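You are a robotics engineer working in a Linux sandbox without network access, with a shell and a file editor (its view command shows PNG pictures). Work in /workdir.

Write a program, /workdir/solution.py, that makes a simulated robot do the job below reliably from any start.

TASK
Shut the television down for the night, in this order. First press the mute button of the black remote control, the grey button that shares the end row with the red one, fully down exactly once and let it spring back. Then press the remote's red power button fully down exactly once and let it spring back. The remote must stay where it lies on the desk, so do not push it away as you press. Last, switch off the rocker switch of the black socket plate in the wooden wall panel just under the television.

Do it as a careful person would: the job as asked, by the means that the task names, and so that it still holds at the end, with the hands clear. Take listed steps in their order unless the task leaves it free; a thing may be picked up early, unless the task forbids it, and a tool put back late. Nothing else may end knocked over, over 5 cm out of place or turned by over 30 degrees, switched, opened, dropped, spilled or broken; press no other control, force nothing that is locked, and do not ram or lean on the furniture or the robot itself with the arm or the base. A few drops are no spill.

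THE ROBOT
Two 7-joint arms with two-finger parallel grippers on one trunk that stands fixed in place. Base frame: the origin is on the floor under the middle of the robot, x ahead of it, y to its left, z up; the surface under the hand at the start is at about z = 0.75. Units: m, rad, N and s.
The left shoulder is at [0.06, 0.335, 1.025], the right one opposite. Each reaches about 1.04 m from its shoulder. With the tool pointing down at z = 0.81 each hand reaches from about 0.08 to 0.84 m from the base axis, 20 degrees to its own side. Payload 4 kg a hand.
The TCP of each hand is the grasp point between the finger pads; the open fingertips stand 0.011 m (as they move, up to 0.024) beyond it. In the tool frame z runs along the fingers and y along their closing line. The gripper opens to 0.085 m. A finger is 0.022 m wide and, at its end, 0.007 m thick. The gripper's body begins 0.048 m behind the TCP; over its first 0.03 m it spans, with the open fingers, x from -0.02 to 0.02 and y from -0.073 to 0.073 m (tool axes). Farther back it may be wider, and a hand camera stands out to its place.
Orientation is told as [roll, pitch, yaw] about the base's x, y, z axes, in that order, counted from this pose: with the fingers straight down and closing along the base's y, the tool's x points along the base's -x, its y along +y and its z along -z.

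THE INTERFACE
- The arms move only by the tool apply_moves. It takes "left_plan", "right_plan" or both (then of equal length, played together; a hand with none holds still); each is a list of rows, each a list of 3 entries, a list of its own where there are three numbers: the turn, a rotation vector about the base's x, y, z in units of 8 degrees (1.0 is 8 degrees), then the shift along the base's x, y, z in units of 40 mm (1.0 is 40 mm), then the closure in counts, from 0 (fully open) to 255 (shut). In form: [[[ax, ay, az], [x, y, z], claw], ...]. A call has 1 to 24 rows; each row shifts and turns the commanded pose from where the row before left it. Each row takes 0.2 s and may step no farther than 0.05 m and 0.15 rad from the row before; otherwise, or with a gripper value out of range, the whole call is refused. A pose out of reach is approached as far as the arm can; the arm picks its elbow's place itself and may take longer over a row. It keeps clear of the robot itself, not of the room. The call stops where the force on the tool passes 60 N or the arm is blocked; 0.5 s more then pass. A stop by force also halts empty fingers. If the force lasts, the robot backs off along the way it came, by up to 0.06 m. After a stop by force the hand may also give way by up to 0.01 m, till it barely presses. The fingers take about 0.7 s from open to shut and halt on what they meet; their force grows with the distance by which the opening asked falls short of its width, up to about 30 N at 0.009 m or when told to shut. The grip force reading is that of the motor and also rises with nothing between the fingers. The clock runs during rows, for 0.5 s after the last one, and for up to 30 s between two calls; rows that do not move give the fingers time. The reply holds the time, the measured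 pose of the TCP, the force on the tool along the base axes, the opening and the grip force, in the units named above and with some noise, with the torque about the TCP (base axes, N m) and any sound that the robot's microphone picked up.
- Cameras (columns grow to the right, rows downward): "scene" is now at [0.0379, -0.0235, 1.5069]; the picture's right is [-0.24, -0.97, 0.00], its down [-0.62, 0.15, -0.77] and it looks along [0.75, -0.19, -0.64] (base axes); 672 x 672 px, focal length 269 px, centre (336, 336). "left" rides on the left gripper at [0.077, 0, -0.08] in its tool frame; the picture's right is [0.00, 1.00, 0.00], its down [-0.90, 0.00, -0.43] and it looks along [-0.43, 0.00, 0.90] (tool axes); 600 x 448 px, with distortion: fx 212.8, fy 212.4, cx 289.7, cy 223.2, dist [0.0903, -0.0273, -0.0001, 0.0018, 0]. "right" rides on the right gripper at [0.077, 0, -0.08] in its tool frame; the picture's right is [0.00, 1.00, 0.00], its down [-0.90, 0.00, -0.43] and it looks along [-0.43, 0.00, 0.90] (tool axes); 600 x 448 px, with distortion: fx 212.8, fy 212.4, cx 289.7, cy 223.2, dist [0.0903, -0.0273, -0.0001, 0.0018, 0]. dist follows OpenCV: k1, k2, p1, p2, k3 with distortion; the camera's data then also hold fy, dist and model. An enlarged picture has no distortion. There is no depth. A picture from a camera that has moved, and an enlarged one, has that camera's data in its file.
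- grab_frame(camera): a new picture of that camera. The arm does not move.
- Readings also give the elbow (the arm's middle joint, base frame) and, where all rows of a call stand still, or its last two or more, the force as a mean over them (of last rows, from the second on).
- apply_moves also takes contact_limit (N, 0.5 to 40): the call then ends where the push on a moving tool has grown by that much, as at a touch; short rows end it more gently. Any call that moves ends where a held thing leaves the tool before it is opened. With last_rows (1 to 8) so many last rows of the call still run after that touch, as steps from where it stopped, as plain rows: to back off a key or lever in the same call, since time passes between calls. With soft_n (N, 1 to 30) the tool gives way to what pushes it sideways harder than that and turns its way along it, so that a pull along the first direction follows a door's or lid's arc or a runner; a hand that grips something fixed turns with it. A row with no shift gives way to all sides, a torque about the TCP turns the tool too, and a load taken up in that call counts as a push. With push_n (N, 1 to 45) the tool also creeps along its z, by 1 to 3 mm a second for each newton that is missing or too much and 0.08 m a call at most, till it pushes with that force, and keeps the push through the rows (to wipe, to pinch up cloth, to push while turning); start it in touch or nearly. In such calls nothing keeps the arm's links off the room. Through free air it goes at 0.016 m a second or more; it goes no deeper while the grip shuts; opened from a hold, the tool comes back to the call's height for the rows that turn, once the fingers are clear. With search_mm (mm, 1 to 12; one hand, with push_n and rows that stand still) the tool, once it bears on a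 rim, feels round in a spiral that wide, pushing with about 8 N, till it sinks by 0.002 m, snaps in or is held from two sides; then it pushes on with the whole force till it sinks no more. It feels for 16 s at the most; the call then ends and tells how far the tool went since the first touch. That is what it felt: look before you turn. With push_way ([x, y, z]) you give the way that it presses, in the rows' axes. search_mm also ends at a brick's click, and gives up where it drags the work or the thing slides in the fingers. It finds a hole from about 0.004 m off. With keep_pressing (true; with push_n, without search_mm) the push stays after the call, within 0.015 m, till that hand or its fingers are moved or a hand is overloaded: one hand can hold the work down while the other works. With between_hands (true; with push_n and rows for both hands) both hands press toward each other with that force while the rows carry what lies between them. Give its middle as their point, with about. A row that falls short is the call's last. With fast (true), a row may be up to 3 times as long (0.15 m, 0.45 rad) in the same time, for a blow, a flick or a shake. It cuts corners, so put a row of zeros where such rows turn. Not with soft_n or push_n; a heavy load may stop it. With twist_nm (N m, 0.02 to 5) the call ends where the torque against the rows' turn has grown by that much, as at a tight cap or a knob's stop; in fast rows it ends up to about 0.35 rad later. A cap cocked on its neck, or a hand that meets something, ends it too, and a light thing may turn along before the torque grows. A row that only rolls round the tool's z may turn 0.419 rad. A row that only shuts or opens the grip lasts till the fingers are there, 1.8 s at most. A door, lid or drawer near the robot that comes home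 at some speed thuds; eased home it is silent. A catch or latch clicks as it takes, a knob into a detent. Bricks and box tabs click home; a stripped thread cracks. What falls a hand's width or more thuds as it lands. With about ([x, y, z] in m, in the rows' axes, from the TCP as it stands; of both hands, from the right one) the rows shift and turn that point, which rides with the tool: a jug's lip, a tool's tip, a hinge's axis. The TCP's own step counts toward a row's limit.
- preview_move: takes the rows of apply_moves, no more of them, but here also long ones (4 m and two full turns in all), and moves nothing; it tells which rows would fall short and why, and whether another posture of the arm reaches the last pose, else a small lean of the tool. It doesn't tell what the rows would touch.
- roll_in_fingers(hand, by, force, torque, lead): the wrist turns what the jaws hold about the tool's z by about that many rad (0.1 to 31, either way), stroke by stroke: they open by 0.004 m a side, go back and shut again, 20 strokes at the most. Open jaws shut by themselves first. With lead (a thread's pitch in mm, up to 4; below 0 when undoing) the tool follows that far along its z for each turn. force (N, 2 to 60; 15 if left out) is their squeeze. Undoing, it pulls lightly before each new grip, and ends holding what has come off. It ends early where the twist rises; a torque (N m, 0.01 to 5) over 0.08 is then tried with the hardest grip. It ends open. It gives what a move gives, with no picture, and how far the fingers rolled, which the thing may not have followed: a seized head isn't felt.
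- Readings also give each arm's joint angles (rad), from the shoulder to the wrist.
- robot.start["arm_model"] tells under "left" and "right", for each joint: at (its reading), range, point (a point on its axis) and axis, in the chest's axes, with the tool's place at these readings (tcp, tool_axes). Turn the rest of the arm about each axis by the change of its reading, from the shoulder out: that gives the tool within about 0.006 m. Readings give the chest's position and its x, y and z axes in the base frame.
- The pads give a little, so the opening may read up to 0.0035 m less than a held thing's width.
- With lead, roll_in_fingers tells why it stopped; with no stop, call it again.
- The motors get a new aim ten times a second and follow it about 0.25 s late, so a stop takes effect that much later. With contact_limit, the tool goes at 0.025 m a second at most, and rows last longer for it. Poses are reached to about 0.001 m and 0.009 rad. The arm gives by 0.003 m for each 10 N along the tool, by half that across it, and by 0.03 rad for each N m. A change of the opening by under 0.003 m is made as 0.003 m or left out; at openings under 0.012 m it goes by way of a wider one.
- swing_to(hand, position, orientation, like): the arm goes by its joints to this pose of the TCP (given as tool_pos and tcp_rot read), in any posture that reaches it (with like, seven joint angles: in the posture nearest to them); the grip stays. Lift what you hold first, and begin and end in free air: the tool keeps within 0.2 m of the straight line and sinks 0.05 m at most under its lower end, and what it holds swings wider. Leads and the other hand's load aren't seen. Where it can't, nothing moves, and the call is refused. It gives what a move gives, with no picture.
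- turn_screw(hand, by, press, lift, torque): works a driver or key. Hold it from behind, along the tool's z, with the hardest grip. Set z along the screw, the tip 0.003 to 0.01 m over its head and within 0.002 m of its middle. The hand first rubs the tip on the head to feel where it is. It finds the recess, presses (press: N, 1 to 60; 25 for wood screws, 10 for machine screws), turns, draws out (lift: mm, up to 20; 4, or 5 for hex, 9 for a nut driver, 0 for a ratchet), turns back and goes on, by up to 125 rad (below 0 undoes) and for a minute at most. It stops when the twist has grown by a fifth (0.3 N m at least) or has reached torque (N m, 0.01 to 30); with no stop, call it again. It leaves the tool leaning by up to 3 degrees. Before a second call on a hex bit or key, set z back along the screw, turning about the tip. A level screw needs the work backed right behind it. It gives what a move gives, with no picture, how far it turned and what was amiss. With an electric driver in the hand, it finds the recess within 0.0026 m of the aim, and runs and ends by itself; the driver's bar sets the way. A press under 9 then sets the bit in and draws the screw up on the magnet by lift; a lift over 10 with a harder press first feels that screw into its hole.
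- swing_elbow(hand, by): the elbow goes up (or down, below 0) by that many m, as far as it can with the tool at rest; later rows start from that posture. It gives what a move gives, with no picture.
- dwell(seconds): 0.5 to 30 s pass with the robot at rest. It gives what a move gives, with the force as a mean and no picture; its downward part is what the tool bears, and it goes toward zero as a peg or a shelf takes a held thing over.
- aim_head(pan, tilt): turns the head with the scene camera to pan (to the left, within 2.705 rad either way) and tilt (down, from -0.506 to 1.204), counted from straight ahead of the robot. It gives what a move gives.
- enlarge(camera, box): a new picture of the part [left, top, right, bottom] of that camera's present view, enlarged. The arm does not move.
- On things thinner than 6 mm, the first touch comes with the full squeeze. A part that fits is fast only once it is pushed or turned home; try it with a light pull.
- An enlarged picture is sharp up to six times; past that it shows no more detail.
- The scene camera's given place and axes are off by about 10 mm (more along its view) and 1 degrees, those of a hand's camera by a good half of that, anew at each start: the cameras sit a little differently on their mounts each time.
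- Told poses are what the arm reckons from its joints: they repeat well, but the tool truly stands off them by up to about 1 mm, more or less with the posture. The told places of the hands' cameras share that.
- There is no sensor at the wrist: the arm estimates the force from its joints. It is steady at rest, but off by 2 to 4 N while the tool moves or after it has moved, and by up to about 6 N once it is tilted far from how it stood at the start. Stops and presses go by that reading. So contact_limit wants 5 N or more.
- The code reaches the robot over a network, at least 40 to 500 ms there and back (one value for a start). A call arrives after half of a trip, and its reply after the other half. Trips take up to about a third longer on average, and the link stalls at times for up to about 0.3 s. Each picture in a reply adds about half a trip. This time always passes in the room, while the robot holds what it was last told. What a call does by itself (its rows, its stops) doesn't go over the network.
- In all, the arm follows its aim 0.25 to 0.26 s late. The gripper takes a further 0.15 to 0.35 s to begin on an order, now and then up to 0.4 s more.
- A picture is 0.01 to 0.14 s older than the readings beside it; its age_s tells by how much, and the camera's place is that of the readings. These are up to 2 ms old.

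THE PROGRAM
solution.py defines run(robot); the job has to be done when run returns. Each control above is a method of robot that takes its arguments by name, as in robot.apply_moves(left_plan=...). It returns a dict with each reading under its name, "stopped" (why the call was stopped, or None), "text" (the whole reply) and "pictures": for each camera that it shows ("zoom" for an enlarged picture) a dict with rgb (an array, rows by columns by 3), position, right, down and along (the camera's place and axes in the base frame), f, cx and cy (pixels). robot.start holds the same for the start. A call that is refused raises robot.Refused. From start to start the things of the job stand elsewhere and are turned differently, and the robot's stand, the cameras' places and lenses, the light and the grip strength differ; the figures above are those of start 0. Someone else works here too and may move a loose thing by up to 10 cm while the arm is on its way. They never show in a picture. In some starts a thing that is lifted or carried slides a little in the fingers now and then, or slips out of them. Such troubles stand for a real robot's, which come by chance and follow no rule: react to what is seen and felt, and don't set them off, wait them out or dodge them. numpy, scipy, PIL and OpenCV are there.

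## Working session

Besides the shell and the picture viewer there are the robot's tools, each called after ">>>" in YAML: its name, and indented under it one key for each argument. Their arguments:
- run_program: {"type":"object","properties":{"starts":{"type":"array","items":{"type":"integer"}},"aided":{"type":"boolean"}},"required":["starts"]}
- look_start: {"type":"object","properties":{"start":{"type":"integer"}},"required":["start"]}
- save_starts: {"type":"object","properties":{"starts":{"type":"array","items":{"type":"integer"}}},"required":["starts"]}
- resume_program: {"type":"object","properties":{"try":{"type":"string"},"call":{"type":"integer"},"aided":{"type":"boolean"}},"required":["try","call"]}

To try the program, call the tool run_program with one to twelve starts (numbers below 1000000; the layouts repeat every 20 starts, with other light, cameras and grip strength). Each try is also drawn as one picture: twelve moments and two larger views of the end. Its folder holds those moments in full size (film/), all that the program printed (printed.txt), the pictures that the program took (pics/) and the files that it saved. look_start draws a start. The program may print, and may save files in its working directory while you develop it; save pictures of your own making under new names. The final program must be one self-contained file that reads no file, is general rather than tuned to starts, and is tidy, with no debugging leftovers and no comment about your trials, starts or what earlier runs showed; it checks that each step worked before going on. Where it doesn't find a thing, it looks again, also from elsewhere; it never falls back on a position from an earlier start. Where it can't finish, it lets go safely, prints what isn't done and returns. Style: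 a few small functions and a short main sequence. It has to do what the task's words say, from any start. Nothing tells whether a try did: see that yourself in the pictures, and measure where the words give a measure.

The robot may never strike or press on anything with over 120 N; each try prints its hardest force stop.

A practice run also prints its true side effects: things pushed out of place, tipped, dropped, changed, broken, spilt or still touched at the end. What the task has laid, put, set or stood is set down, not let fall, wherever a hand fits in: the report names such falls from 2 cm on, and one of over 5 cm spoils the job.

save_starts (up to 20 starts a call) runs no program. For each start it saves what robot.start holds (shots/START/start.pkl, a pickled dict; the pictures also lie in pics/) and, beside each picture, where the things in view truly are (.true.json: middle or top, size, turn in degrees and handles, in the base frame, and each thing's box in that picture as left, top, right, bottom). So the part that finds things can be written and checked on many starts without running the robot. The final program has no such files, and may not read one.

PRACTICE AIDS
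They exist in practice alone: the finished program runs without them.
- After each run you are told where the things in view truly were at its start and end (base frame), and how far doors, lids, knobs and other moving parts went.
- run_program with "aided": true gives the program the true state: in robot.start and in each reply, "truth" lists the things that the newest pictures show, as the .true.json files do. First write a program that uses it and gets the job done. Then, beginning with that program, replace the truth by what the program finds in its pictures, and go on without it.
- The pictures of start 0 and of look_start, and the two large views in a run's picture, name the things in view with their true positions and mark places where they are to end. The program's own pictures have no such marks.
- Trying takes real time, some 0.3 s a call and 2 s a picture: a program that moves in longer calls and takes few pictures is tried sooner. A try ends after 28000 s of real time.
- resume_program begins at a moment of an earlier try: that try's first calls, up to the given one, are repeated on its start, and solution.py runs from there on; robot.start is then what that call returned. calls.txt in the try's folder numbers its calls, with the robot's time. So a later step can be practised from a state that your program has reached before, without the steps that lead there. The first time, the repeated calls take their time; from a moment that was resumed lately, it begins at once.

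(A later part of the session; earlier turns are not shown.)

View /workdir/hovercheck.png

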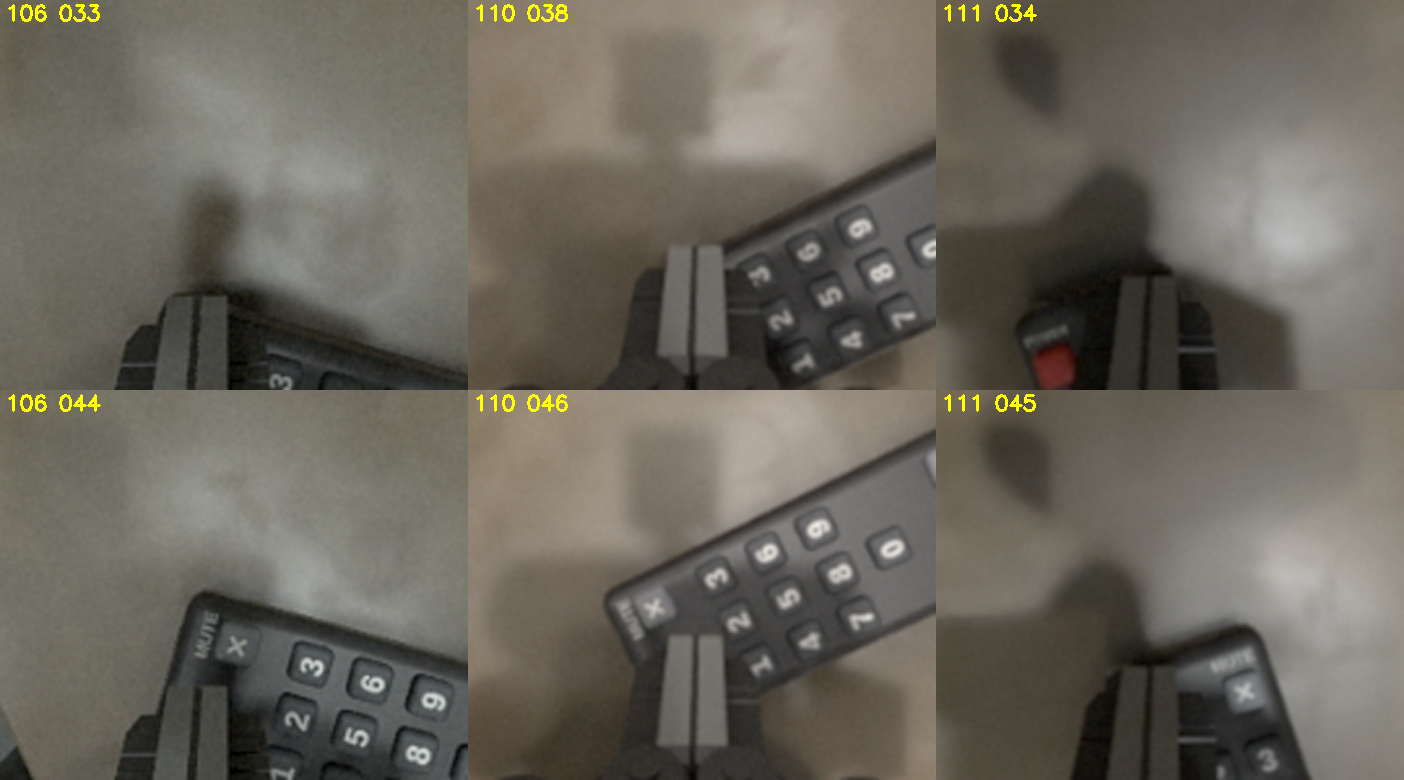

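View /workdir/hovercheck2.png

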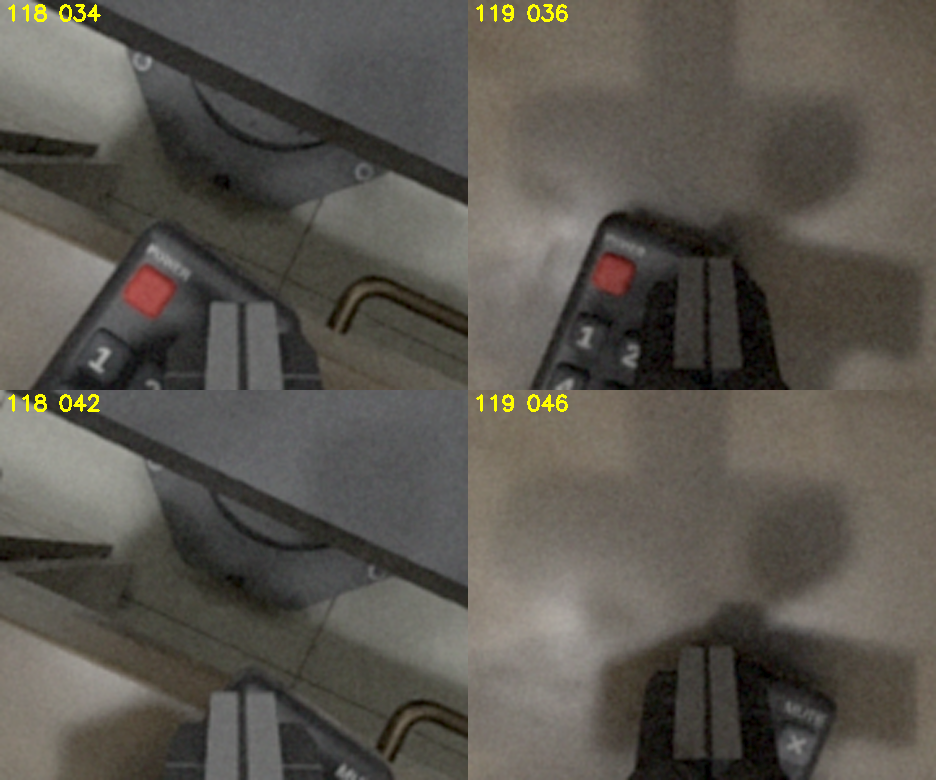

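>>> run_program:
  starts: [48201,73562,190843,266124,351907,428730,513351,604472,777013,850694,913438,987659]

```text
start 48201: the program ran to its end; ended at 100 s after 71 calls; force stops 0; side effects: none; picture: runs/032_start48201/film.png
truly, at the start (base frame, m): remote mute button middle [0.369, 0.069, 0.769], slid to -0.0 (shut 0.0, open 0.002); remote power button middle [0.366, 0.044, 0.769], slid to -0.0 (shut 0.0, open 0.002); spare socket switch middle [0.941, -0.203, 0.814], turned to 14.0 degrees (shut 0.0, open 14.0); television remote middle [0.431, 0.049, 0.759], turned 83.0 degrees; mug middle [0.6, -0.335, 0.792], turned -140.0 degrees; teaspoon middle [0.5, -0.395, 0.757], turned 94.0 degrees; spray bottle middle [0.615, 0.264, 0.853], turned -165.0 degrees; mug middle [0.56, -0.195, 0.792], turned -125.0 degrees; teaspoon middle [0.455, -0.4, 0.757], turned 98.0 degrees; remote channel down button middle [0.465, 0.058, 0.769], slid to -0.0 (shut 0.0, open 0.002); remote channel up button middle [0.448, 0.06, 0.769], slid to -0.0 (shut 0.0, open 0.002); remote number nine button middle [0.414, 0.064, 0.769], slid to -0.0 (shut 0.0, open 0.002); remote volume down button middle [0.462, 0.033, 0.769], slid to -0.0 (shut 0.0, open 0.002); remote number zero button middle [0.426, 0.05, 0.769], slid to -0.0 (shut 0.0, open 0.002); remote volume up button middle [0.445, 0.035, 0.769], slid to -0.0 (shut 0.0, open 0.002); sugar pot middle [0.725, -0.295, 0.771], turned -90.0 degrees
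truly, at the end (base frame, m): spare socket switch middle [0.941, -0.203, 0.814], turned to -0.0 degrees (shut 0.0, open 14.0); television remote middle [0.43, 0.05, 0.759], turned 83.0 degrees; tea caddy lid middle [0.587, -0.565, 0.791], turned to -0.0 degrees (shut 0.0, open 100.0); used tea bag middle [0.445, -0.575, 0.759]; tea bag dish middle [0.445, -0.575, 0.758], turned -90.0 degrees; tea caddy middle [0.59, -0.565, 0.768], turned -90.0 degrees; teaspoon middle [0.455, -0.4, 0.757], turned 98.0 degrees; kettle lid middle [0.784, 0.536, 0.942], turned to -0.0 degrees (shut 0.0, open 80.0); kettle switch middle [0.778, 0.434, 0.947], turned to 0.0 degrees (shut 0.0, open 14.0); teaspoon middle [0.5, -0.395, 0.757], turned 94.0 degrees; mug middle [0.6, -0.335, 0.792], turned -140.0 degrees; coaster middle [0.33, -0.37, 0.753], turned -78.0 degrees; red cloth middle [0.632, 0.369, 0.761], its own corners [[0.575, 0.314, 0.756], [0.559, 0.326, 0.757], [0.694, 0.329, 0.759], [0.708, 0.336, 0.756]], 43% lying open; lid middle [0.83, -0.48, 0.96], turned -110.0 degrees; spray bottle middle [0.615, 0.264, 0.853], turned -165.0 degrees; kettle middle [0.782, 0.508, 0.858], turned -93.0 degrees
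truly, parts that move: remote mute button slides from 0 (shut) to 2 (open) mm: -0 at the start, -0 to 2 on the way, -0 at the end; remote power button slides from 0 (shut) to 2 (open) mm: -0 at the start, -0 to 2 on the way, -0 at the end; spare socket switch turns from 0 (shut) to 14 (open) degrees: 14 at the start, -0 to 14 on the way, -0 at the end; remote channel down button slides from 0 (shut) to 2 (open) mm: -0 at the start, -0 to -0 on the way, -0 at the end; remote channel up button slides from 0 (shut) to 2 (open) mm: -0 at the start, -0 to -0 on the way, -0 at the end; remote number nine button slides from 0 (shut) to 2 (open) mm: -0 at the start, -0 to -0 on the way, -0 at the end; remote volume down button slides from 0 (shut) to 2 (open) mm: -0 at the start, -0 to -0 on the way, -0 at the end; remote number zero button slides from 0 (shut) to 2 (open) mm: -0 at the start, -0 to -0 on the way, -0 at the end
mute button pressed
power button pressed
socket switched off

start 73562: the program ran to its end; ended at 105 s after 76 calls; force stops 0; side effects: none; picture: runs/032_start73562/film.png
truly, at the start (base frame, m): remote mute button middle [0.696, 0.096, 0.769], slid to -0.0 (shut 0.0, open 0.002); remote power button middle [0.717, 0.11, 0.769], slid to -0.0 (shut 0.0, open 0.002); spare socket switch middle [0.991, -0.153, 0.814], turned to 14.0 degrees (shut 0.0, open 14.0); television remote middle [0.672, 0.157, 0.759], turned -148.0 degrees; spray bottle middle [0.665, 0.314, 0.853], turned -165.0 degrees; remote channel down button middle [0.644, 0.179, 0.769], slid to -0.0 (shut 0.0, open 0.002); remote volume down button middle [0.665, 0.192, 0.769], slid to -0.0 (shut 0.0, open 0.002); remote channel up button middle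 [0.653, 0.164, 0.769], slid to -0.0 (shut 0.0, open 0.002); remote volume up button middle [0.674, 0.178, 0.769], slid to -0.0 (shut 0.0, open 0.002); mug middle [0.61, -0.145, 0.792], turned -125.0 degrees; remote number zero button middle [0.675, 0.153, 0.769], slid to -0.0 (shut 0.0, open 0.002); remote number nine button middle [0.672, 0.135, 0.769], slid to -0.0 (shut 0.0, open 0.002); remote number eight button middle [0.682, 0.141, 0.769], slid to -0.0 (shut 0.0, open 0.002); remote number seven button middle [0.693, 0.148, 0.769], slid to -0.0 (shut 0.0, open 0.002); red cloth middle [0.682, 0.419, 0.761], its own corners [[0.625, 0.364, 0.756], [0.609, 0.376, 0.757], [0.744, 0.379, 0.759], [0.758, 0.386, 0.756]], 43% lying open; remote number six button middle [0.679, 0.123, 0.769], slid to -0.0 (shut 0.0, open 0.002)
truly, at the end (base frame, m): remote mute button middle [0.693, 0.096, 0.769], slid to -0.0 (shut 0.0, open 0.002); spare socket switch middle [0.991, -0.153, 0.814], turned to -0.0 degrees (shut 0.0, open 14.0); television remote middle [0.671, 0.157, 0.759], turned -148.0 degrees; used tea bag middle [0.495, -0.525, 0.759]; tea bag dish middle [0.495, -0.525, 0.758], turned -90.0 degrees; tea caddy lid middle [0.637, -0.515, 0.791], turned to -0.0 degrees (shut 0.0, open 100.0); tea caddy middle [0.64, -0.515, 0.768], turned -90.0 degrees; teaspoon middle [0.505, -0.35, 0.757], turned 98.0 degrees; teaspoon middle [0.55, -0.345, 0.757], turned 94.0 degrees; coaster middle [0.38, -0.32, 0.753], turned -78.0 degrees; kettle switch middle [0.828, 0.484, 0.947], turned to 0.0 degrees (shut 0.0, open 14.0); spray bottle middle [0.665, 0.314, 0.853], turned -165.0 degrees; red cloth middle [0.682, 0.419, 0.761], its own corners [[0.625, 0.364, 0.756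], [0.609, 0.376, 0.757], [0.744, 0.379, 0.759], [0.758, 0.386, 0.756]], 43% lying open; kettle lid middle [0.834, 0.586, 0.942], turned to -0.0 degrees (shut 0.0, open 80.0); mug middle [0.65, -0.285, 0.792], turned -140.0 degrees; tray middle [0.71, 0.383, 0.759], turned -93.0 degrees
truly, parts that move: remote mute button slides from 0 (shut) to 2 (open) mm: -0 at the start, -0 to 2 on the way, -0 at the end; remote power button slides from 0 (shut) to 2 (open) mm: -0 at the start, -0 to 2 on the way, -0 at the end; spare socket switch turns from 0 (shut) to 14 (open) degrees: 14 at the start, -0 to 14 on the way, -0 at the end; remote channel down button slides from 0 (shut) to 2 (open) mm: -0 at the start, -0 to -0 on the way, -0 at the end; remote volume down button slides from 0 (shut) to 2 (open) mm: -0 at the start, -0 to -0 on the way, -0 at the end; remote channel up button slides from 0 (shut) to 2 (open) mm: -0 at the start, -0 to -0 on the way, -0 at the end; remote volume up button slides from 0 (shut) to 2 (open) mm: -0 at the start, -0 to -0 on the way, -0 at the end; remote number zero button slides from 0 (shut) to 2 (open) mm: -0 at the start, -0 to -0 on the way, -0 at the end
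mute button pressed
power button pressed
socket switched off

start 190843: the program ran to its end; ended at 104 s after 72 calls; force stops 0; side effects: none; picture: runs/032_start190843/film.png
truly, at the start (base frame, m): remote mute button middle [0.542, -0.033, 0.769], slid to -0.0 (shut 0.0, open 0.002); remote power button middle [0.566, -0.027, 0.769], slid to -0.0 (shut 0.0, open 0.002); spare socket switch middle [0.941, -0.153, 0.814], turned to 14.0 degrees (shut 0.0, open 14.0); television remote middle [0.539, 0.032, 0.759], turned -166.0 degrees; mug middle [0.6, -0.285, 0.792], turned -140.0 degrees; teaspoon middle [0.5, -0.345, 0.757], turned 94.0 degrees; mug middle [0.56, -0.145, 0.792], turned -125.0 degrees; teaspoon middle [0.455, -0.35, 0.757], turned 98.0 degrees; remote channel down button middle [0.518, 0.061, 0.769], slid to -0.0 (shut 0.0, open 0.002); remote channel up button middle [0.522, 0.045, 0.769], slid to -0.0 (shut 0.0, open 0.002); remote volume down button middle [0.543, 0.067, 0.769], slid to -0.0 (shut 0.0, open 0.002); remote volume up button middle [0.547, 0.051, 0.769], slid to -0.0 (shut 0.0, open 0.002); remote number zero button middle [0.54, 0.027, 0.769], slid to -0.0 (shut 0.0, open 0.002); remote number nine button middle [0.531, 0.011, 0.769], slid to -0.0 (shut 0.0, open 0.002); remote number eight button middle [0.543, 0.014, 0.769], slid to -0.0 (shut 0.0, open 0.002); remote number seven button middle [0.555, 0.017, 0.769], slid to -0.0 (shut 0.0, open 0.002)
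truly, at the end (base frame, m): remote mute button middle [0.54, -0.034, 0.769], slid to -0.0 (shut 0.0, open 0.002); remote power button middle [0.565, -0.028, 0.769], slid to -0.0 (shut 0.0, open 0.002); spare socket switch middle [0.941, -0.153, 0.814], turned to -0.0 degrees (shut 0.0, open 14.0); television remote middle [0.538, 0.031, 0.759], turned -167.0 degrees; tea caddy lid middle [0.587, -0.515, 0.791], turned to -0.0 degrees (shut 0.0, open 100.0); used tea bag middle [0.445, -0.525, 0.759]; tea bag dish middle [0.445, -0.525, 0.758], turned -90.0 degrees; tea caddy middle [0.59, -0.515, 0.768], turned -90.0 degrees; kettle switch middle [0.778, 0.484, 0.947], turned to 0.0 degrees (shut 0.0, open 14.0); kettle lid middle [0.784, 0.586, 0.942], turned to -0.0 degrees (shut 0.0, open 80.0); teaspoon middle [0.455, -0.35, 0.757], turned 98.0 degrees; spray bottle middle [0.615, 0.314, 0.853], turned -165.0 degrees; red cloth middle [0.632, 0.419, 0.761], its own corners [[0.575, 0.364, 0.756], [0.559, 0.376, 0.757], [0.694, 0.379, 0.759], [0.708, 0.386, 0.756]], 43% lying open; teaspoon middle [0.5, -0.345, 0.757], turned 94.0 degrees; lid middle [0.83, -0.43, 0.96], turned -110.0 degrees; coaster middle [0.33, -0.32, 0.753], turned -78.0 degrees
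truly, parts that move: remote mute button slides from 0 (shut) to 2 (open) mm: -0 at the start, -0 to 2 on the way, -0 at the end; remote power button slides from 0 (shut) to 2 (open) mm: -0 at the start, -0 to 2 on the way, -0 at the end; spare socket switch turns from 0 (shut) to 14 (open) degrees: 14 at the start, -0 to 14 on the way, -0 at the end; remote channel down button slides from 0 (shut) to 2 (open) mm: -0 at the start, -0 to -0 on the way, -0 at the end; remote channel up button slides from 0 (shut) to 2 (open) mm: -0 at the start, -0 to -0 on the way, -0 at the end; remote volume down button slides from 0 (shut) to 2 (open) mm: -0 at the start, -0 to -0 on the way, -0 at the end; remote volume up button slides from 0 (shut) to 2 (open) mm: -0 at the start, -0 to -0 on the way, -0 at the end; remote number zero button slides from 0 (shut) to 2 (open) mm: -0 at the start, -0 to -0 on the way, -0 at the end
mute button pressed
power button pressed
socket switched off

start 266124: the program ran to its end; ended at 88 s after 69 calls; force stops 0; side effects: none; picture: runs/032_start266124/film.png
truly, at the start (base frame, m): remote mute button middle [0.48, 0.031, 0.769], slid to -0.0 (shut 0.0, open 0.002); remote power button middle [0.465, 0.051, 0.769], slid to -0.0 (shut 0.0, open 0.002); spare socket switch middle [0.941, -0.203, 0.814], turned to 14.0 degrees (shut 0.0, open 14.0); television remote middle [0.423, 0.001, 0.759], turned -51.0 degrees; teaspoon middle [0.455, -0.4, 0.757], turned 98.0 degrees; teaspoon middle [0.5, -0.395, 0.757], turned 94.0 degrees; mug middle [0.6, -0.335, 0.792], turned -140.0 degrees; mug middle [0.56, -0.195, 0.792], turned -125.0 degrees; remote number one button middle [0.451, 0.04, 0.769],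 slid to -0.0 (shut 0.0, open 0.002); remote number four button middle [0.441, 0.032, 0.769], slid to -0.0 (shut 0.0, open 0.002); remote number two button middle [0.459, 0.031, 0.769], slid to -0.0 (shut 0.0, open 0.002); remote number seven button middle [0.43, 0.023, 0.769], slid to -0.0 (shut 0.0, open 0.002); remote number five button middle [0.448, 0.022, 0.769], slid to -0.0 (shut 0.0, open 0.002); remote number three button middle [0.467, 0.021, 0.769], slid to -0.0 (shut 0.0, open 0.002); remote number eight button middle [0.437, 0.013, 0.769], slid to -0.0 (shut 0.0, open 0.002); remote number six button middle [0.456, 0.012, 0.769], slid to -0.0 (shut 0.0, open 0.002)
truly, at the end (base frame, m): remote mute button middle [0.479, 0.032, 0.769], slid to -0.0 (shut 0.0, open 0.002); spare socket switch middle [0.941, -0.203, 0.814], turned to -0.0 degrees (shut 0.0, open 14.0); television remote middle [0.422, 0.001, 0.759], turned -51.0 degrees; tea caddy lid middle [0.587, -0.565, 0.791], turned to -0.0 degrees (shut 0.0, open 100.0); used tea bag middle [0.445, -0.575, 0.759]; tea bag dish middle [0.445, -0.575, 0.758], turned -90.0 degrees; tea caddy middle [0.59, -0.565, 0.768], turned -90.0 degrees; teaspoon middle [0.455, -0.4, 0.757], turned 98.0 degrees; kettle lid middle [0.784, 0.535, 0.942], turned to -0.0 degrees (shut 0.0, open 80.0); kettle switch middle [0.778, 0.434, 0.947], turned to 0.0 degrees (shut 0.0, open 14.0); teaspoon middle [0.5, -0.395, 0.757], turned 94.0 degrees; mug middle [0.6, -0.335, 0.792], turned -140.0 degrees; coaster middle [0.33, -0.37, 0.753], turned -78.0 degrees; red cloth middle [0.632, 0.369, 0.761], its own corners [[0.575, 0.314, 0.756], [0.559, 0.326, 0.757], [0.694, 0.329, 0.759], [0.708, 0.336, 0.756]], 43%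 lying open; lid middle [0.83, -0.48, 0.96], turned -110.0 degrees; spray bottle middle [0.615, 0.264, 0.853], turned -165.0 degrees
truly, parts that move: remote mute button slides from 0 (shut) to 2 (open) mm: -0 at the start, -0 to 2 on the way, -0 at the end; remote power button slides from 0 (shut) to 2 (open) mm: -0 at the start, -0 to 2 on the way, -0 at the end; spare socket switch turns from 0 (shut) to 14 (open) degrees: 14 at the start, -0 to 14 on the way, -0 at the end; remote number one button slides from 0 (shut) to 2 (open) mm: -0 at the start, -0 to -0 on the way, -0 at the end; remote number four button slides from 0 (shut) to 2 (open) mm: -0 at the start, -0 to -0 on the way, -0 at the end; remote number two button slides from 0 (shut) to 2 (open) mm: -0 at the start, -0 to -0 on the way, -0 at the end; remote number seven button slides from 0 (shut) to 2 (open) mm: -0 at the start, -0 to -0 on the way, -0 at the end; remote number five button slides from 0 (shut) to 2 (open) mm: -0 at the start, -0 to -0 on the way, -0 at the end
mute button pressed
power button pressed
socket switched off

start 351907: the program ran to its end; ended at 101 s after 69 calls; force stops 0; side effects: none; picture: runs/032_start351907/film.png
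truly, at the start (base frame, m): remote mute button middle [0.326, 0.009, 0.769], slid to -0.0 (shut 0.0, open 0.002); remote power button middle [0.301, 0.012, 0.769], slid to -0.0 (shut 0.0, open 0.002); spare socket switch middle [0.991, -0.153, 0.814], turned to 14.0 degrees (shut 0.0, open 14.0); television remote middle [0.307, -0.053, 0.759], turned -6.0 degrees; teaspoon middle [0.505, -0.35, 0.757], turned 98.0 degrees; mug middle [0.61, -0.145, 0.792], turned -125.0 degrees; teaspoon middle [0.55, -0.345, 0.757], turned 94.0 degrees; mug middle [0.65, -0.285, 0.792], turned -140.0 degrees; spray trigger middle [0.686, 0.32, 0.917], turned to -0.0 degrees (shut 0.0, open 20.0); coaster middle [0.38, -0.32, 0.753], turned -78.0 degrees; spray bottle middle [0.665, 0.314, 0.853], turned -165.0 degrees; remote channel down button middle [0.316, -0.087, 0.769], slid to -0.0 (shut 0.0, open 0.002); remote number three button middle [0.324, -0.007, 0.769], slid to -0.0 (shut 0.0, open 0.002); remote channel up button middle [0.318, -0.07, 0.769], slid to -0.0 (shut 0.0, open 0.002); remote number six button middle [0.323, -0.021, 0.769], slid to -0.0 (shut 0.0, open 0.002); remote number two button middle [0.312, -0.006, 0.769], slid to -0.0 (shut 0.0, open 0.002)
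truly, at the end (base frame, m): remote mute button middle [0.326, 0.01, 0.769], slid to -0.0 (shut 0.0, open 0.002); spare socket switch middle [0.991, -0.153, 0.814], turned to -0.0 degrees (shut 0.0, open 14.0); television remote middle [0.307, -0.052, 0.759], turned -6.0 degrees; used tea bag middle [0.495, -0.525, 0.759]; tea bag dish middle [0.495, -0.525, 0.758], turned -90.0 degrees; tea caddy lid middle [0.637, -0.515, 0.791], turned to -0.0 degrees (shut 0.0, open 100.0); tea caddy middle [0.64, -0.515, 0.768], turned -90.0 degrees; teaspoon middle [0.505, -0.35, 0.757], turned 98.0 degrees; teaspoon middle [0.55, -0.345, 0.757], turned 94.0 degrees; coaster middle [0.38, -0.32, 0.753], turned -78.0 degrees; kettle switch middle [0.828, 0.484, 0.947], turned to 0.0 degrees (shut 0.0, open 14.0); spray bottle middle [0.665, 0.314, 0.853], turned -165.0 degrees; red cloth middle [0.682, 0.419, 0.761], its own corners [[0.625, 0.364, 0.756], [0.609, 0.376, 0.757], [0.744, 0.379, 0.759], [0.758, 0.386, 0.756]], 43% lying open; kettle lid middle [0.834, 0.586, 0.942], turned to -0.0 degrees (shut 0.0, open 80.0); mug middle [0.65, -0.285, 0.792], turned -140.0 degrees; tray middle [0.71, 0.383, 0.759], turned -93.0 degrees
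truly, parts that move: remote mute button slides from 0 (shut) to 2 (open) mm: -0 at the start, -0 to 2 on the way, -0 at the end; remote power button slides from 0 (shut) to 2 (open) mm: -0 at the start, -0 to 2 on the way, -0 at the end; spare socket switch turns from 0 (shut) to 14 (open) degrees: 14 at the start, -0 to 14 on the way, -0 at the end; spray trigger turns from 0 (shut) to 20 (open) degrees: -0 at the start, -0 to -0 on the way, -0 at the end; remote channel down button slides from 0 (shut) to 2 (open) mm: -0 at the start, -0 to -0 on the way, -0 at the end; remote number three button slides from 0 (shut) to 2 (open) mm: -0 at the start, -0 to -0 on the way, -0 at the end; remote channel up button slides from 0 (shut) to 2 (open) mm: -0 at the start, -0 to -0 on the way, -0 at the end; remote number six button slides from 0 (shut) to 2 (open) mm: -0 at the start, -0 to -0 on the way, -0 at the end
mute button pressed
power button pressed
socket switched off

start 428730: the program ran to its end; ended at 96 s after 71 calls; force stops 0; side effects: none; picture: runs/032_start428730/film.png
truly, at the start (base frame, m): remote mute button middle [0.323, -0.094, 0.769], slid to -0.0 (shut 0.0, open 0.002); remote power button middle [0.346, -0.105, 0.769], slid to -0.0 (shut 0.0, open 0.002); spare socket switch middle [0.941, -0.103, 0.814], turned to 14.0 degrees (shut 0.0, open 14.0); television remote middle [0.36, -0.041, 0.759], turned 156.0 degrees; mug middle [0.6, -0.235, 0.792], turned -140.0 degrees; teaspoon middle [0.5, -0.295, 0.757], turned 94.0 degrees; teaspoon middle [0.455, -0.3, 0.757], turned 98.0 degrees; tea caddy lid middle [0.587, -0.465, 0.791], turned to -0.0 degrees (shut 0.0, open 100.0); spray trigger middle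 [0.637, 0.37, 0.917], turned to -0.0 degrees (shut 0.0, open 20.0); tea caddy middle [0.59, -0.465, 0.768], turned -90.0 degrees; instant coffee pot middle [0.725, -0.305, 0.771], turned -90.0 degrees; lid middle [0.835, -0.27, 0.96], turned -80.0 degrees; lid middle [0.83, -0.38, 0.96], turned -110.0 degrees; mug middle [0.56, -0.095, 0.792], turned -125.0 degrees; sugar pot middle [0.725, -0.195, 0.771], turned -90.0 degrees; used tea bag middle [0.445, -0.475, 0.759]
truly, at the end (base frame, m): remote mute button middle [0.323, -0.095, 0.769], slid to -0.0 (shut 0.0, open 0.002); remote power button middle [0.346, -0.105, 0.769], slid to -0.0 (shut 0.0, open 0.002); spare socket switch middle [0.941, -0.103, 0.814], turned to -0.0 degrees (shut 0.0, open 14.0); television remote middle [0.36, -0.042, 0.759], turned 156.0 degrees; spray trigger middle [0.637, 0.37, 0.917], turned to -0.0 degrees (shut 0.0, open 20.0); tea caddy lid middle [0.587, -0.465, 0.791], turned to -0.0 degrees (shut 0.0, open 100.0); used tea bag middle [0.445, -0.475, 0.759]; tea bag dish middle [0.445, -0.475, 0.758], turned -90.0 degrees; kettle switch middle [0.778, 0.534, 0.947], turned to 0.0 degrees (shut 0.0, open 14.0); tea caddy middle [0.59, -0.465, 0.768], turned -90.0 degrees; spray bottle middle [0.615, 0.364, 0.853], turned -165.0 degrees; red cloth middle [0.632, 0.469, 0.761], its own corners [[0.575, 0.414, 0.756], [0.559, 0.426, 0.757], [0.694, 0.429, 0.759], [0.708, 0.436, 0.756]], 43% lying open; kettle lid middle [0.784, 0.635, 0.942], turned to -0.0 degrees (shut 0.0, open 80.0); tray middle [0.66, 0.433, 0.759], turned -93.0 degrees; teaspoon middle [0.455, -0.3, 0.757], turned 98.0 degrees; teaspoon middle [0.5, -0.295, 0.757], turned 94.0 degrees
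truly, parts that move: remote mute button slides from 0 (shut) to 2 (open) mm: -0 at the start, -0 to 2 on the way, -0 at the end; remote power button slides from 0 (shut) to 2 (open) mm: -0 at the start, -0 to 2 on the way, -0 at the end; spare socket switch turns from 0 (shut) to 14 (open) degrees: 14 at the start, -0 to 14 on the way, -0 at the end; tea caddy lid turns from 0 (shut) to 100 (open) degrees: -0 at the start, -0 to -0 on the way, -0 at the end; spray trigger turns from 0 (shut) to 20 (open) degrees: -0 at the start, -0 to -0 on the way, -0 at the end; kettle switch turns from 0 (shut) to 14 (open) degrees: 0 at the start, 0 to 0 on the way, 0 at the end; kettle lid turns from 0 (shut) to 80 (open) degrees: -0 at the start, -0 to -0 on the way, -0 at the end; remote number one button slides from 0 (shut) to 2 (open) mm: -0 at the start, -0 to -0 on the way, -0 at the end
mute button pressed
power button pressed
socket switched off

start 513351: the program ran to its end; ended at 118 s after 76 calls; force stops 0; side effects: none; picture: runs/032_start513351/film.png
truly, at the start (base frame, m): remote mute button middle [0.765, 0.103, 0.769], slid to -0.0 (shut 0.0, open 0.002); remote power button middle [0.764, 0.128, 0.769], slid to -0.0 (shut 0.0, open 0.002); spare socket switch middle [0.941, -0.153, 0.814], turned to 14.0 degrees (shut 0.0, open 14.0); television remote middle [0.701, 0.113, 0.759], turned -88.0 degrees; mug middle [0.56, -0.145, 0.792], turned -125.0 degrees; mug middle [0.6, -0.285, 0.792], turned -140.0 degrees; teaspoon middle [0.5, -0.345, 0.757], turned 94.0 degrees; teaspoon middle [0.455, -0.35, 0.757], turned 98.0 degrees; spray bottle middle [0.615, 0.314, 0.853], turned -165.0 degrees; remote volume down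 button middle [0.668, 0.124, 0.769], slid to -0.0 (shut 0.0, open 0.002); remote channel down button middle [0.669, 0.099, 0.769], slid to -0.0 (shut 0.0, open 0.002); remote volume up button middle [0.685, 0.125, 0.769], slid to -0.0 (shut 0.0, open 0.002); remote channel up button middle [0.685, 0.1, 0.769], slid to -0.0 (shut 0.0, open 0.002); coaster middle [0.33, -0.32, 0.753], turned -78.0 degrees; remote number zero button middle [0.706, 0.113, 0.769], slid to -0.0 (shut 0.0, open 0.002); remote number seven button middle [0.72, 0.126, 0.769], slid to -0.0 (shut 0.0, open 0.002)
truly, at the end (base frame, m): remote mute button middle [0.763, 0.103, 0.769], slid to -0.0 (shut 0.0, open 0.002); spare socket switch middle [0.941, -0.153, 0.814], turned to -0.0 degrees (shut 0.0, open 14.0); television remote middle [0.699, 0.113, 0.759], turned -88.0 degrees; tea caddy lid middle [0.587, -0.515, 0.791], turned to -0.0 degrees (shut 0.0, open 100.0); used tea bag middle [0.445, -0.525, 0.759]; tea bag dish middle [0.445, -0.525, 0.758], turned -90.0 degrees; tea caddy middle [0.59, -0.515, 0.768], turned -90.0 degrees; kettle switch middle [0.778, 0.484, 0.947], turned to 0.0 degrees (shut 0.0, open 14.0); kettle lid middle [0.784, 0.586, 0.942], turned to -0.0 degrees (shut 0.0, open 80.0); teaspoon middle [0.455, -0.35, 0.757], turned 98.0 degrees; spray bottle middle [0.615, 0.314, 0.853], turned -165.0 degrees; red cloth middle [0.632, 0.419, 0.761], its own corners [[0.575, 0.364, 0.756], [0.559, 0.376, 0.757], [0.694, 0.379, 0.759], [0.708, 0.386, 0.756]], 43% lying open; teaspoon middle [0.5, -0.345, 0.757], turned 94.0 degrees; lid middle [0.83, -0.43, 0.96], turned -110.0 degrees; coaster middle [0.33, -0.32, 0.753], turned -78.0 degrees; mug middle [0.6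, -0.285, 0.792], turned -140.0 degrees
truly, parts that move: remote mute button slides from 0 (shut) to 2 (open) mm: -0 at the start, -0 to 2 on the way, -0 at the end; remote power button slides from 0 (shut) to 2 (open) mm: -0 at the start, -0 to 2 on the way, -0 at the end; spare socket switch turns from 0 (shut) to 14 (open) degrees: 14 at the start, -0 to 14 on the way, -0 at the end; remote volume down button slides from 0 (shut) to 2 (open) mm: -0 at the start, -0 to -0 on the way, -0 at the end; remote channel down button slides from 0 (shut) to 2 (open) mm: -0 at the start, -0 to -0 on the way, -0 at the end; remote volume up button slides from 0 (shut) to 2 (open) mm: -0 at the start, -0 to -0 on the way, -0 at the end; remote channel up button slides from 0 (shut) to 2 (open) mm: -0 at the start, -0 to -0 on the way, -0 at the end; remote number zero button slides from 0 (shut) to 2 (open) mm: -0 at the start, -0 to -0 on the way, -0 at the end
mute button pressed
power button pressed
socket switched off

start 604472: the program ran to its end; ended at 112 s after 71 calls; force stops 0; side effects: none; picture: runs/032_start604472/film.png
truly, at the start (base frame, m): remote mute button middle [0.367, -0.105, 0.769], slid to -0.0 (shut 0.0, open 0.002); remote power button middle [0.378, -0.083, 0.769], slid to -0.0 (shut 0.0, open 0.002); spare socket switch middle [0.941, -0.153, 0.814], turned to 14.0 degrees (shut 0.0, open 14.0); television remote middle [0.315, -0.066, 0.759], turned -116.0 degrees; spray trigger middle [0.637, 0.32, 0.917], turned to -0.0 degrees (shut 0.0, open 20.0); spray bottle middle [0.615, 0.314, 0.853], turned -165.0 degrees; teaspoon middle [0.455, -0.35, 0.757], turned 98.0 degrees; teaspoon middle [0.5, -0.345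, 0.757], turned 94.0 degrees; mug middle [0.6, -0.285, 0.792], turned -140.0 degrees; mug middle [0.56, -0.145, 0.792], turned -125.0 degrees; coaster middle [0.33, -0.32, 0.753], turned -78.0 degrees; remote number one button middle [0.362, -0.075, 0.769], slid to -0.0 (shut 0.0, open 0.002); remote number four button middle [0.35, -0.069, 0.769], slid to -0.0 (shut 0.0, open 0.002); remote number seven button middle [0.337, -0.063, 0.769], slid to -0.0 (shut 0.0, open 0.002); remote number three button middle [0.351, -0.098, 0.769], slid to -0.0 (shut 0.0, open 0.002); remote number two button middle [0.357, -0.087, 0.769], slid to -0.0 (shut 0.0, open 0.002)
truly, at the end (base frame, m): remote mute button middle [0.365, -0.107, 0.769], slid to -0.0 (shut 0.0, open 0.002); remote power button middle [0.376, -0.084, 0.769], slid to -0.0 (shut 0.0, open 0.002); spare socket switch middle [0.941, -0.153, 0.814], turned to -0.0 degrees (shut 0.0, open 14.0); television remote middle [0.314, -0.067, 0.759], turned -117.0 degrees; spray trigger middle [0.637, 0.32, 0.917], turned to -0.0 degrees (shut 0.0, open 20.0); tea caddy lid middle [0.587, -0.515, 0.791], turned to -0.0 degrees (shut 0.0, open 100.0); used tea bag middle [0.445, -0.525, 0.759]; tea bag dish middle [0.445, -0.525, 0.758], turned -90.0 degrees; tea caddy middle [0.59, -0.515, 0.768], turned -90.0 degrees; kettle switch middle [0.778, 0.484, 0.947], turned to 0.0 degrees (shut 0.0, open 14.0); kettle lid middle [0.784, 0.585, 0.942], turned to -0.0 degrees (shut 0.0, open 80.0); teaspoon middle [0.455, -0.35, 0.757], turned 98.0 degrees; spray bottle middle [0.615, 0.314, 0.853], turned -165.0 degrees; red cloth middle [0.632, 0.419, 0.761], its own corners [[0.575, 0.364, 0.756], [0.559, 0.376, 0.757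], [0.694, 0.379, 0.759], [0.708, 0.386, 0.756]], 43% lying open; teaspoon middle [0.5, -0.345, 0.757], turned 94.0 degrees; lid middle [0.83, -0.43, 0.96], turned -110.0 degrees
truly, parts that move: remote mute button slides from 0 (shut) to 2 (open) mm: -0 at the start, -0 to 2 on the way, -0 at the end; remote power button slides from 0 (shut) to 2 (open) mm: -0 at the start, -0 to 2 on the way, -0 at the end; spare socket switch turns from 0 (shut) to 14 (open) degrees: 14 at the start, -0 to 14 on the way, -0 at the end; spray trigger turns from 0 (shut) to 20 (open) degrees: -0 at the start, -0 to -0 on the way, -0 at the end; remote number one button slides from 0 (shut) to 2 (open) mm: -0 at the start, -0 to -0 on the way, -0 at the end; remote number four button slides from 0 (shut) to 2 (open) mm: -0 at the start, -0 to -0 on the way, -0 at the end; remote number seven button slides from 0 (shut) to 2 (open) mm: -0 at the start, -0 to -0 on the way, -0 at the end; remote number three button slides from 0 (shut) to 2 (open) mm: -0 at the start, -0 to -0 on the way, -0 at the end
mute button pressed
power button pressed
socket switched off

start 777013: the program ran to its end; ended at 105 s after 75 calls; force stops 0; side effects: none; picture: runs/032_start777013/film.png
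truly, at the start (base frame, m): remote mute button middle [0.427, 0.128, 0.769], slid to -0.0 (shut 0.0, open 0.002); remote power button middle [0.409, 0.145, 0.769], slid to -0.0 (shut 0.0, open 0.002); spare socket switch middle [0.991, -0.153, 0.814], turned to 14.0 degrees (shut 0.0, open 14.0); television remote middle [0.375, 0.09, 0.759], turned -43.0 degrees; mug middle [0.61, -0.145, 0.792], turned -125.0 degrees; spray bottle middle [0.665, 0.314, 0.853], turned -165.0 degrees; mug middle [0.65, -0.285, 0.792], turned -140.0 degrees; teaspoon middle [0.55, -0.345, 0.757], turned 94.0 degrees; teaspoon middle [0.505, -0.35, 0.757], turned 98.0 degrees; red cloth middle [0.682, 0.419, 0.761], its own corners [[0.625, 0.364, 0.756], [0.609, 0.376, 0.757], [0.744, 0.379, 0.759], [0.758, 0.386, 0.756]], 43% lying open; coaster middle [0.38, -0.32, 0.753], turned -78.0 degrees; tray middle [0.71, 0.383, 0.759], turned -93.0 degrees; remote number two button middle [0.406, 0.124, 0.769], slid to -0.0 (shut 0.0, open 0.002); remote number one button middle [0.397, 0.132, 0.769], slid to -0.0 (shut 0.0, open 0.002); remote number three button middle [0.416, 0.115, 0.769], slid to -0.0 (shut 0.0, open 0.002); remote number five button middle [0.397, 0.114, 0.769], slid to -0.0 (shut 0.0, open 0.002)
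truly, at the end (base frame, m): remote mute button middle [0.427, 0.128, 0.769], slid to -0.0 (shut 0.0, open 0.002); spare socket switch middle [0.991, -0.153, 0.814], turned to -0.0 degrees (shut 0.0, open 14.0); television remote middle [0.375, 0.09, 0.759], turned -43.0 degrees; used tea bag middle [0.495, -0.525, 0.759]; tea bag dish middle [0.495, -0.525, 0.758], turned -90.0 degrees; tea caddy lid middle [0.637, -0.515, 0.791], turned to -0.0 degrees (shut 0.0, open 100.0); tea caddy middle [0.64, -0.515, 0.768], turned -90.0 degrees; teaspoon middle [0.505, -0.35, 0.757], turned 98.0 degrees; teaspoon middle [0.55, -0.345, 0.757], turned 94.0 degrees; coaster middle [0.38, -0.32, 0.753], turned -78.0 degrees; kettle switch middle [0.828, 0.484, 0.947], turned to 0.0 degrees (shut 0.0, open 14.0); spray bottle middle [0.665, 0.314, 0.853], turned -165.0 degrees; red cloth middle [0.682, 0.419, 0.761], its own corners [[0.625, 0.364, 0.756], [0.609, 0.376, 0.757], [0.744, 0.379, 0.759], [0.758, 0.386, 0.756]], 43% lying open; kettle lid middle [0.834, 0.586, 0.942], turned to -0.0 degrees (shut 0.0, open 80.0); mug middle [0.65, -0.285, 0.792], turned -140.0 degrees; tray middle [0.71, 0.383, 0.759], turned -93.0 degrees
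truly, parts that move: remote mute button slides from 0 (shut) to 2 (open) mm: -0 at the start, -0 to 2 on the way, -0 at the end; remote power button slides from 0 (shut) to 2 (open) mm: -0 at the start, -0 to 2 on the way, -0 at the end; spare socket switch turns from 0 (shut) to 14 (open) degrees: 14 at the start, -0 to 14 on the way, -0 at the end; remote number two button slides from 0 (shut) to 2 (open) mm: -0 at the start, -0 to -0 on the way, -0 at the end; remote number one button slides from 0 (shut) to 2 (open) mm: -0 at the start, -0 to -0 on the way, -0 at the end; remote number three button slides from 0 (shut) to 2 (open) mm: -0 at the start, -0 to -0 on the way, -0 at the end; remote number five button slides from 0 (shut) to 2 (open) mm: -0 at the start, -0 to -0 on the way, -0 at the end; remote channel down button slides from 0 (shut) to 2 (open) mm: -0 at the start, -0 to -0 on the way, -0 at the end
mute button pressed
power button pressed
socket switched off

start 850694: the program ran to its end; ended at 98 s after 70 calls; force stops 0; side effects: none; picture: runs/032_start850694/film.png
truly, at the start (base frame, m): remote mute button middle [0.667, 0.047, 0.769], slid to -0.0 (shut 0.0, open 0.002); remote power button middle [0.692, 0.053, 0.769], slid to -0.0 (shut 0.0, open 0.002); spare socket switch middle [0.991, -0.153, 0.814], turned to 14.0 degrees (shut 0.0, open 14.0); television remote middle [0.665, 0.111, 0.759], turned -166.0 degrees; spray trigger middle [0.687, 0.32, 0.917], turned to -0.0 degrees (shut 0.0, open 20.0); remote channel down button middle [0.645, 0.141, 0.769], slid to -0.0 (shut 0.0, open 0.002); remote channel up button middle [0.649, 0.125, 0.769], slid to -0.0 (shut 0.0, open 0.002); spray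 bottle middle [0.665, 0.314, 0.853], turned -165.0 degrees; remote volume down button middle [0.669, 0.147, 0.769], slid to -0.0 (shut 0.0, open 0.002); remote volume up button middle [0.673, 0.13, 0.769], slid to -0.0 (shut 0.0, open 0.002); remote number zero button middle [0.666, 0.107, 0.769], slid to -0.0 (shut 0.0, open 0.002); remote number nine button middle [0.657, 0.091, 0.769], slid to -0.0 (shut 0.0, open 0.002); remote number eight button middle [0.669, 0.093, 0.769], slid to -0.0 (shut 0.0, open 0.002); remote number six button middle [0.66, 0.077, 0.769], slid to -0.0 (shut 0.0, open 0.002); teaspoon middle [0.505, -0.35, 0.757], turned 98.0 degrees; remote number seven button middle [0.681, 0.096, 0.769], slid to -0.0 (shut 0.0, open 0.002)
truly, at the end (base frame, m): spare socket switch middle [0.991, -0.153, 0.814], turned to -0.0 degrees (shut 0.0, open 14.0); television remote middle [0.664, 0.112, 0.759], turned -167.0 degrees; used tea bag middle [0.495, -0.525, 0.759]; tea bag dish middle [0.495, -0.525, 0.758], turned -90.0 degrees; tea caddy lid middle [0.637, -0.515, 0.791], turned to -0.0 degrees (shut 0.0, open 100.0); tea caddy middle [0.64, -0.515, 0.768], turned -90.0 degrees; teaspoon middle [0.505, -0.35, 0.757], turned 98.0 degrees; coaster middle [0.38, -0.32, 0.753], turned -78.0 degrees; teaspoon middle [0.55, -0.345, 0.757], turned 94.0 degrees; kettle switch middle [0.828, 0.484, 0.947], turned to 0.0 degrees (shut 0.0, open 14.0); spray bottle middle [0.665, 0.314, 0.853], turned -165.0 degrees; red cloth middle [0.682, 0.419, 0.761], its own corners [[0.625, 0.364, 0.756], [0.609, 0.376, 0.757], [0.744, 0.379, 0.759], [0.758, 0.386, 0.756]], 43% lying open; kettle lid middle [0.834, 0.585, 0.942], turned to -0.0 degrees (shut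 0.0, open 80.0); mug middle [0.65, -0.285, 0.792], turned -140.0 degrees; tray middle [0.71, 0.383, 0.759], turned -93.0 degrees; lid middle [0.88, -0.43, 0.96], turned -110.0 degrees
truly, parts that move: remote mute button slides from 0 (shut) to 2 (open) mm: -0 at the start, -0 to 2 on the way, -0 at the end; remote power button slides from 0 (shut) to 2 (open) mm: -0 at the start, -0 to 2 on the way, -0 at the end; spare socket switch turns from 0 (shut) to 14 (open) degrees: 14 at the start, -0 to 14 on the way, -0 at the end; spray trigger turns from 0 (shut) to 20 (open) degrees: -0 at the start, -0 to -0 on the way, -0 at the end; remote channel down button slides from 0 (shut) to 2 (open) mm: -0 at the start, -0 to -0 on the way, -0 at the end; remote channel up button slides from 0 (shut) to 2 (open) mm: -0 at the start, -0 to -0 on the way, -0 at the end; remote volume down button slides from 0 (shut) to 2 (open) mm: -0 at the start, -0 to -0 on the way, -0 at the end; remote volume up button slides from 0 (shut) to 2 (open) mm: -0 at the start, -0 to -0 on the way, -0 at the end
mute button pressed
power button pressed
socket switched off

start 913438: the program ran to its end; ended at 105 s after 71 calls; force stops 0; side effects: none; picture: runs/032_start913438/film.png
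truly, at the start (base frame, m): spare socket switch middle [0.941, -0.153, 0.814], turned to 14.0 degrees (shut 0.0, open 14.0); television remote middle [0.284, -0.007, 0.759], turned 80.0 degrees; spray bottle middle [0.615, 0.314, 0.853], turned -165.0 degrees; mug middle [0.6, -0.285, 0.792], turned -140.0 degrees; teaspoon middle [0.5, -0.345, 0.757], turned 94.0 degrees; teaspoon middle [0.455, -0.35, 0.757], turned 98.0 degrees; mug middle [0.56, -0.145, 0.792], turned -125.0 degrees; coaster middle [0.33, -0.32, 0.753], turned -78.0 degrees; remote channel down button middle [0.319, 0.0, 0.769], slid to -0.0 (shut 0.0, open 0.002); tea caddy lid middle [0.587, -0.515, 0.791], turned to -0.0 degrees (shut 0.0, open 100.0); remote channel up button middle [0.302, 0.003, 0.769], slid to -0.0 (shut 0.0, open 0.002); sugar pot middle [0.725, -0.245, 0.771], turned -90.0 degrees; tray middle [0.66, 0.383, 0.759], turned -93.0 degrees; remote volume down button middle [0.314, -0.025, 0.769], slid to -0.0 (shut 0.0, open 0.002); used tea bag middle [0.445, -0.525, 0.759]; tea bag dish middle [0.445, -0.525, 0.758], turned -90.0 degrees
truly, at the end (base frame, m): remote mute button middle [0.223, 0.017, 0.769], slid to -0.0 (shut 0.0, open 0.002); remote power button middle [0.218, -0.007, 0.769], slid to -0.0 (shut 0.0, open 0.002); spare socket switch middle [0.941, -0.153, 0.814], turned to -0.0 degrees (shut 0.0, open 14.0); television remote middle [0.283, -0.006, 0.759], turned 80.0 degrees; tea caddy lid middle [0.587, -0.515, 0.791], turned to -0.0 degrees (shut 0.0, open 100.0); used tea bag middle [0.445, -0.525, 0.759]; tea bag dish middle [0.445, -0.525, 0.758], turned -90.0 degrees; tea caddy middle [0.59, -0.515, 0.768], turned -90.0 degrees; kettle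 switch middle [0.778, 0.484, 0.947], turned to 0.0 degrees (shut 0.0, open 14.0); kettle lid middle [0.784, 0.585, 0.942], turned to -0.0 degrees (shut 0.0, open 80.0); teaspoon middle [0.455, -0.35, 0.757], turned 98.0 degrees; spray bottle middle [0.615, 0.314, 0.853], turned -165.0 degrees; red cloth middle [0.632, 0.419, 0.761], its own corners [[0.575, 0.364, 0.756], [0.559, 0.376, 0.757], [0.694, 0.379, 0.759], [0.708, 0.386, 0.756]], 43% lying open; teaspoon middle [0.5, -0.345, 0.757], turned 94.0 degrees; lid middle [0.83, -0.43, 0.96], turned -110.0 degrees; coaster middle [0.33, -0.32, 0.753], turned -78.0 degrees
truly, parts that move: spare socket switch turns from 0 (shut) to 14 (open) degrees: 14 at the start, -0 to 14 on the way, -0 at the end; remote channel down button slides from 0 (shut) to 2 (open) mm: -0 at the start, -0 to -0 on the way, -0 at the end; tea caddy lid turns from 0 (shut) to 100 (open) degrees: -0 at the start, -0 to -0 on the way, -0 at the end; remote channel up button slides from 0 (shut) to 2 (open) mm: -0 at the start, -0 to -0 on the way, -0 at the end; remote volume down button slides from 0 (shut) to 2 (open) mm: -0 at the start, -0 to -0 on the way, -0 at the end; kettle switch turns from 0 (shut) to 14 (open) degrees: 0 at the start, 0 to 0 on the way, 0 at the end; kettle lid turns from 0 (shut) to 80 (open) degrees: -0 at the start, -0 to -0 on the way, -0 at the end; remote mute button slides from 0 (shut) to 2 (open) mm: -0 at the start, -0 to 2 on the way, -0 at the end
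mute button pressed
power button pressed
socket switched off

start 987659: the program ran to its end; ended at 94 s after 70 calls; force stops 0; side effects: none; picture: runs/032_start987659/film.png
truly, at the start (base frame, m): remote mute button middle [0.734, -0.037, 0.769], slid to -0.0 (shut 0.0, open 0.002); spare socket switch middle [0.941, -0.153, 0.814], turned to 14.0 degrees (shut 0.0, open 14.0); television remote middle [0.67, -0.026, 0.759], turned -89.0 degrees; spray trigger middle [0.636, 0.32, 0.917], turned to -0.0 degrees (shut 0.0, open 20.0); mug middle [0.56, -0.145, 0.792], turned -125.0 degrees; mug middle [0.6, -0.285, 0.792], turned -140.0 degrees; teaspoon middle [0.5, -0.345, 0.757], turned 94.0 degrees; teaspoon middle [0.455, -0.35, 0.757], turned 98.0 degrees; spray bottle middle [0.615, 0.314, 0.853], turned -165.0 degrees; coaster middle [0.33, -0.32, 0.753], turned -78.0 degrees; sugar pot middle [0.725, -0.245, 0.771], turned -90.0 degrees; remote channel down button middle [0.637, -0.039, 0.769], slid to -0.0 (shut 0.0, open 0.002); remote channel up button middle [0.654, -0.039, 0.769], slid to -0.0 (shut 0.0, open 0.002); remote volume down button middle [0.637, -0.014, 0.769], slid to -0.0 (shut 0.0, open 0.002); remote volume up button middle [0.654, -0.014, 0.769], slid to -0.0 (shut 0.0, open 0.002); instant coffee pot middle [0.725, -0.355, 0.771], turned -90.0 degrees
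truly, at the end (base frame, m): remote mute button middle [0.733, -0.038, 0.769], slid to -0.0 (shut 0.0, open 0.002); spare socket switch middle [0.941, -0.153, 0.814], turned to -0.0 degrees (shut 0.0, open 14.0); television remote middle [0.669, -0.027, 0.759], turned -89.0 degrees; spray trigger middle [0.636, 0.32, 0.917], turned to -0.0 degrees (shut 0.0, open 20.0); tea caddy lid middle [0.587, -0.515, 0.791], turned to -0.0 degrees (shut 0.0, open 100.0); used tea bag middle [0.445, -0.525, 0.759]; tea bag dish middle [0.445, -0.525, 0.758], turned -90.0 degrees; tea caddy middle [0.59, -0.515, 0.768], turned -90.0 degrees; kettle switch middle [0.778, 0.484, 0.947], turned to 0.0 degrees (shut 0.0, open 14.0); kettle lid middle [0.784, 0.586, 0.942], turned to -0.0 degrees (shut 0.0, open 80.0); teaspoon middle [0.455, -0.35, 0.757], turned 98.0 degrees; spray bottle middle [0.615, 0.314, 0.853], turned -165.0 degrees; red cloth middle [0.632, 0.419, 0.761], its own corners [[0.575, 0.364, 0.756], [0.559, 0.376, 0.757], [0.694, 0.379, 0.759], [0.708, 0.386, 0.756]], 43% lying open; teaspoon middle [0.5, -0.345, 0.757], turned 94.0 degrees; lid middle [0.83, -0.43, 0.96], turned -110.0 degrees; coaster middle [0.33, -0.32, 0.753], turned -78.0 degrees
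truly, parts that move: remote mute button slides from 0 (shut) to 2 (open) mm: -0 at the start, -0 to 2 on the way, -0 at the end; spare socket switch turns from 0 (shut) to 14 (open) degrees: 14 at the start, -0 to 14 on the way, -0 at the end; spray trigger turns from 0 (shut) to 20 (open) degrees: -0 at the start, -0 to -0 on the way, -0 at the end; remote channel down button slides from 0 (shut) to 2 (open) mm: -0 at the start, -0 to -0 on the way, -0 at the end; remote channel up button slides from 0 (shut) to 2 (open) mm: -0 at the start, -0 to -0 on the way, -0 at the end; remote volume down button slides from 0 (shut) to 2 (open) mm: -0 at the start, -0 to -0 on the way, -0 at the end; remote volume up button slides from 0 (shut) to 2 (open) mm: -0 at the start, -0 to -0 on the way, -0 at the end; remote number zero button slides from 0 (shut) to 2 (open) mm: -0 at the start, -0 to -0 on the way, -0 at the end
mute button pressed
power button pressed
socket switched off
```

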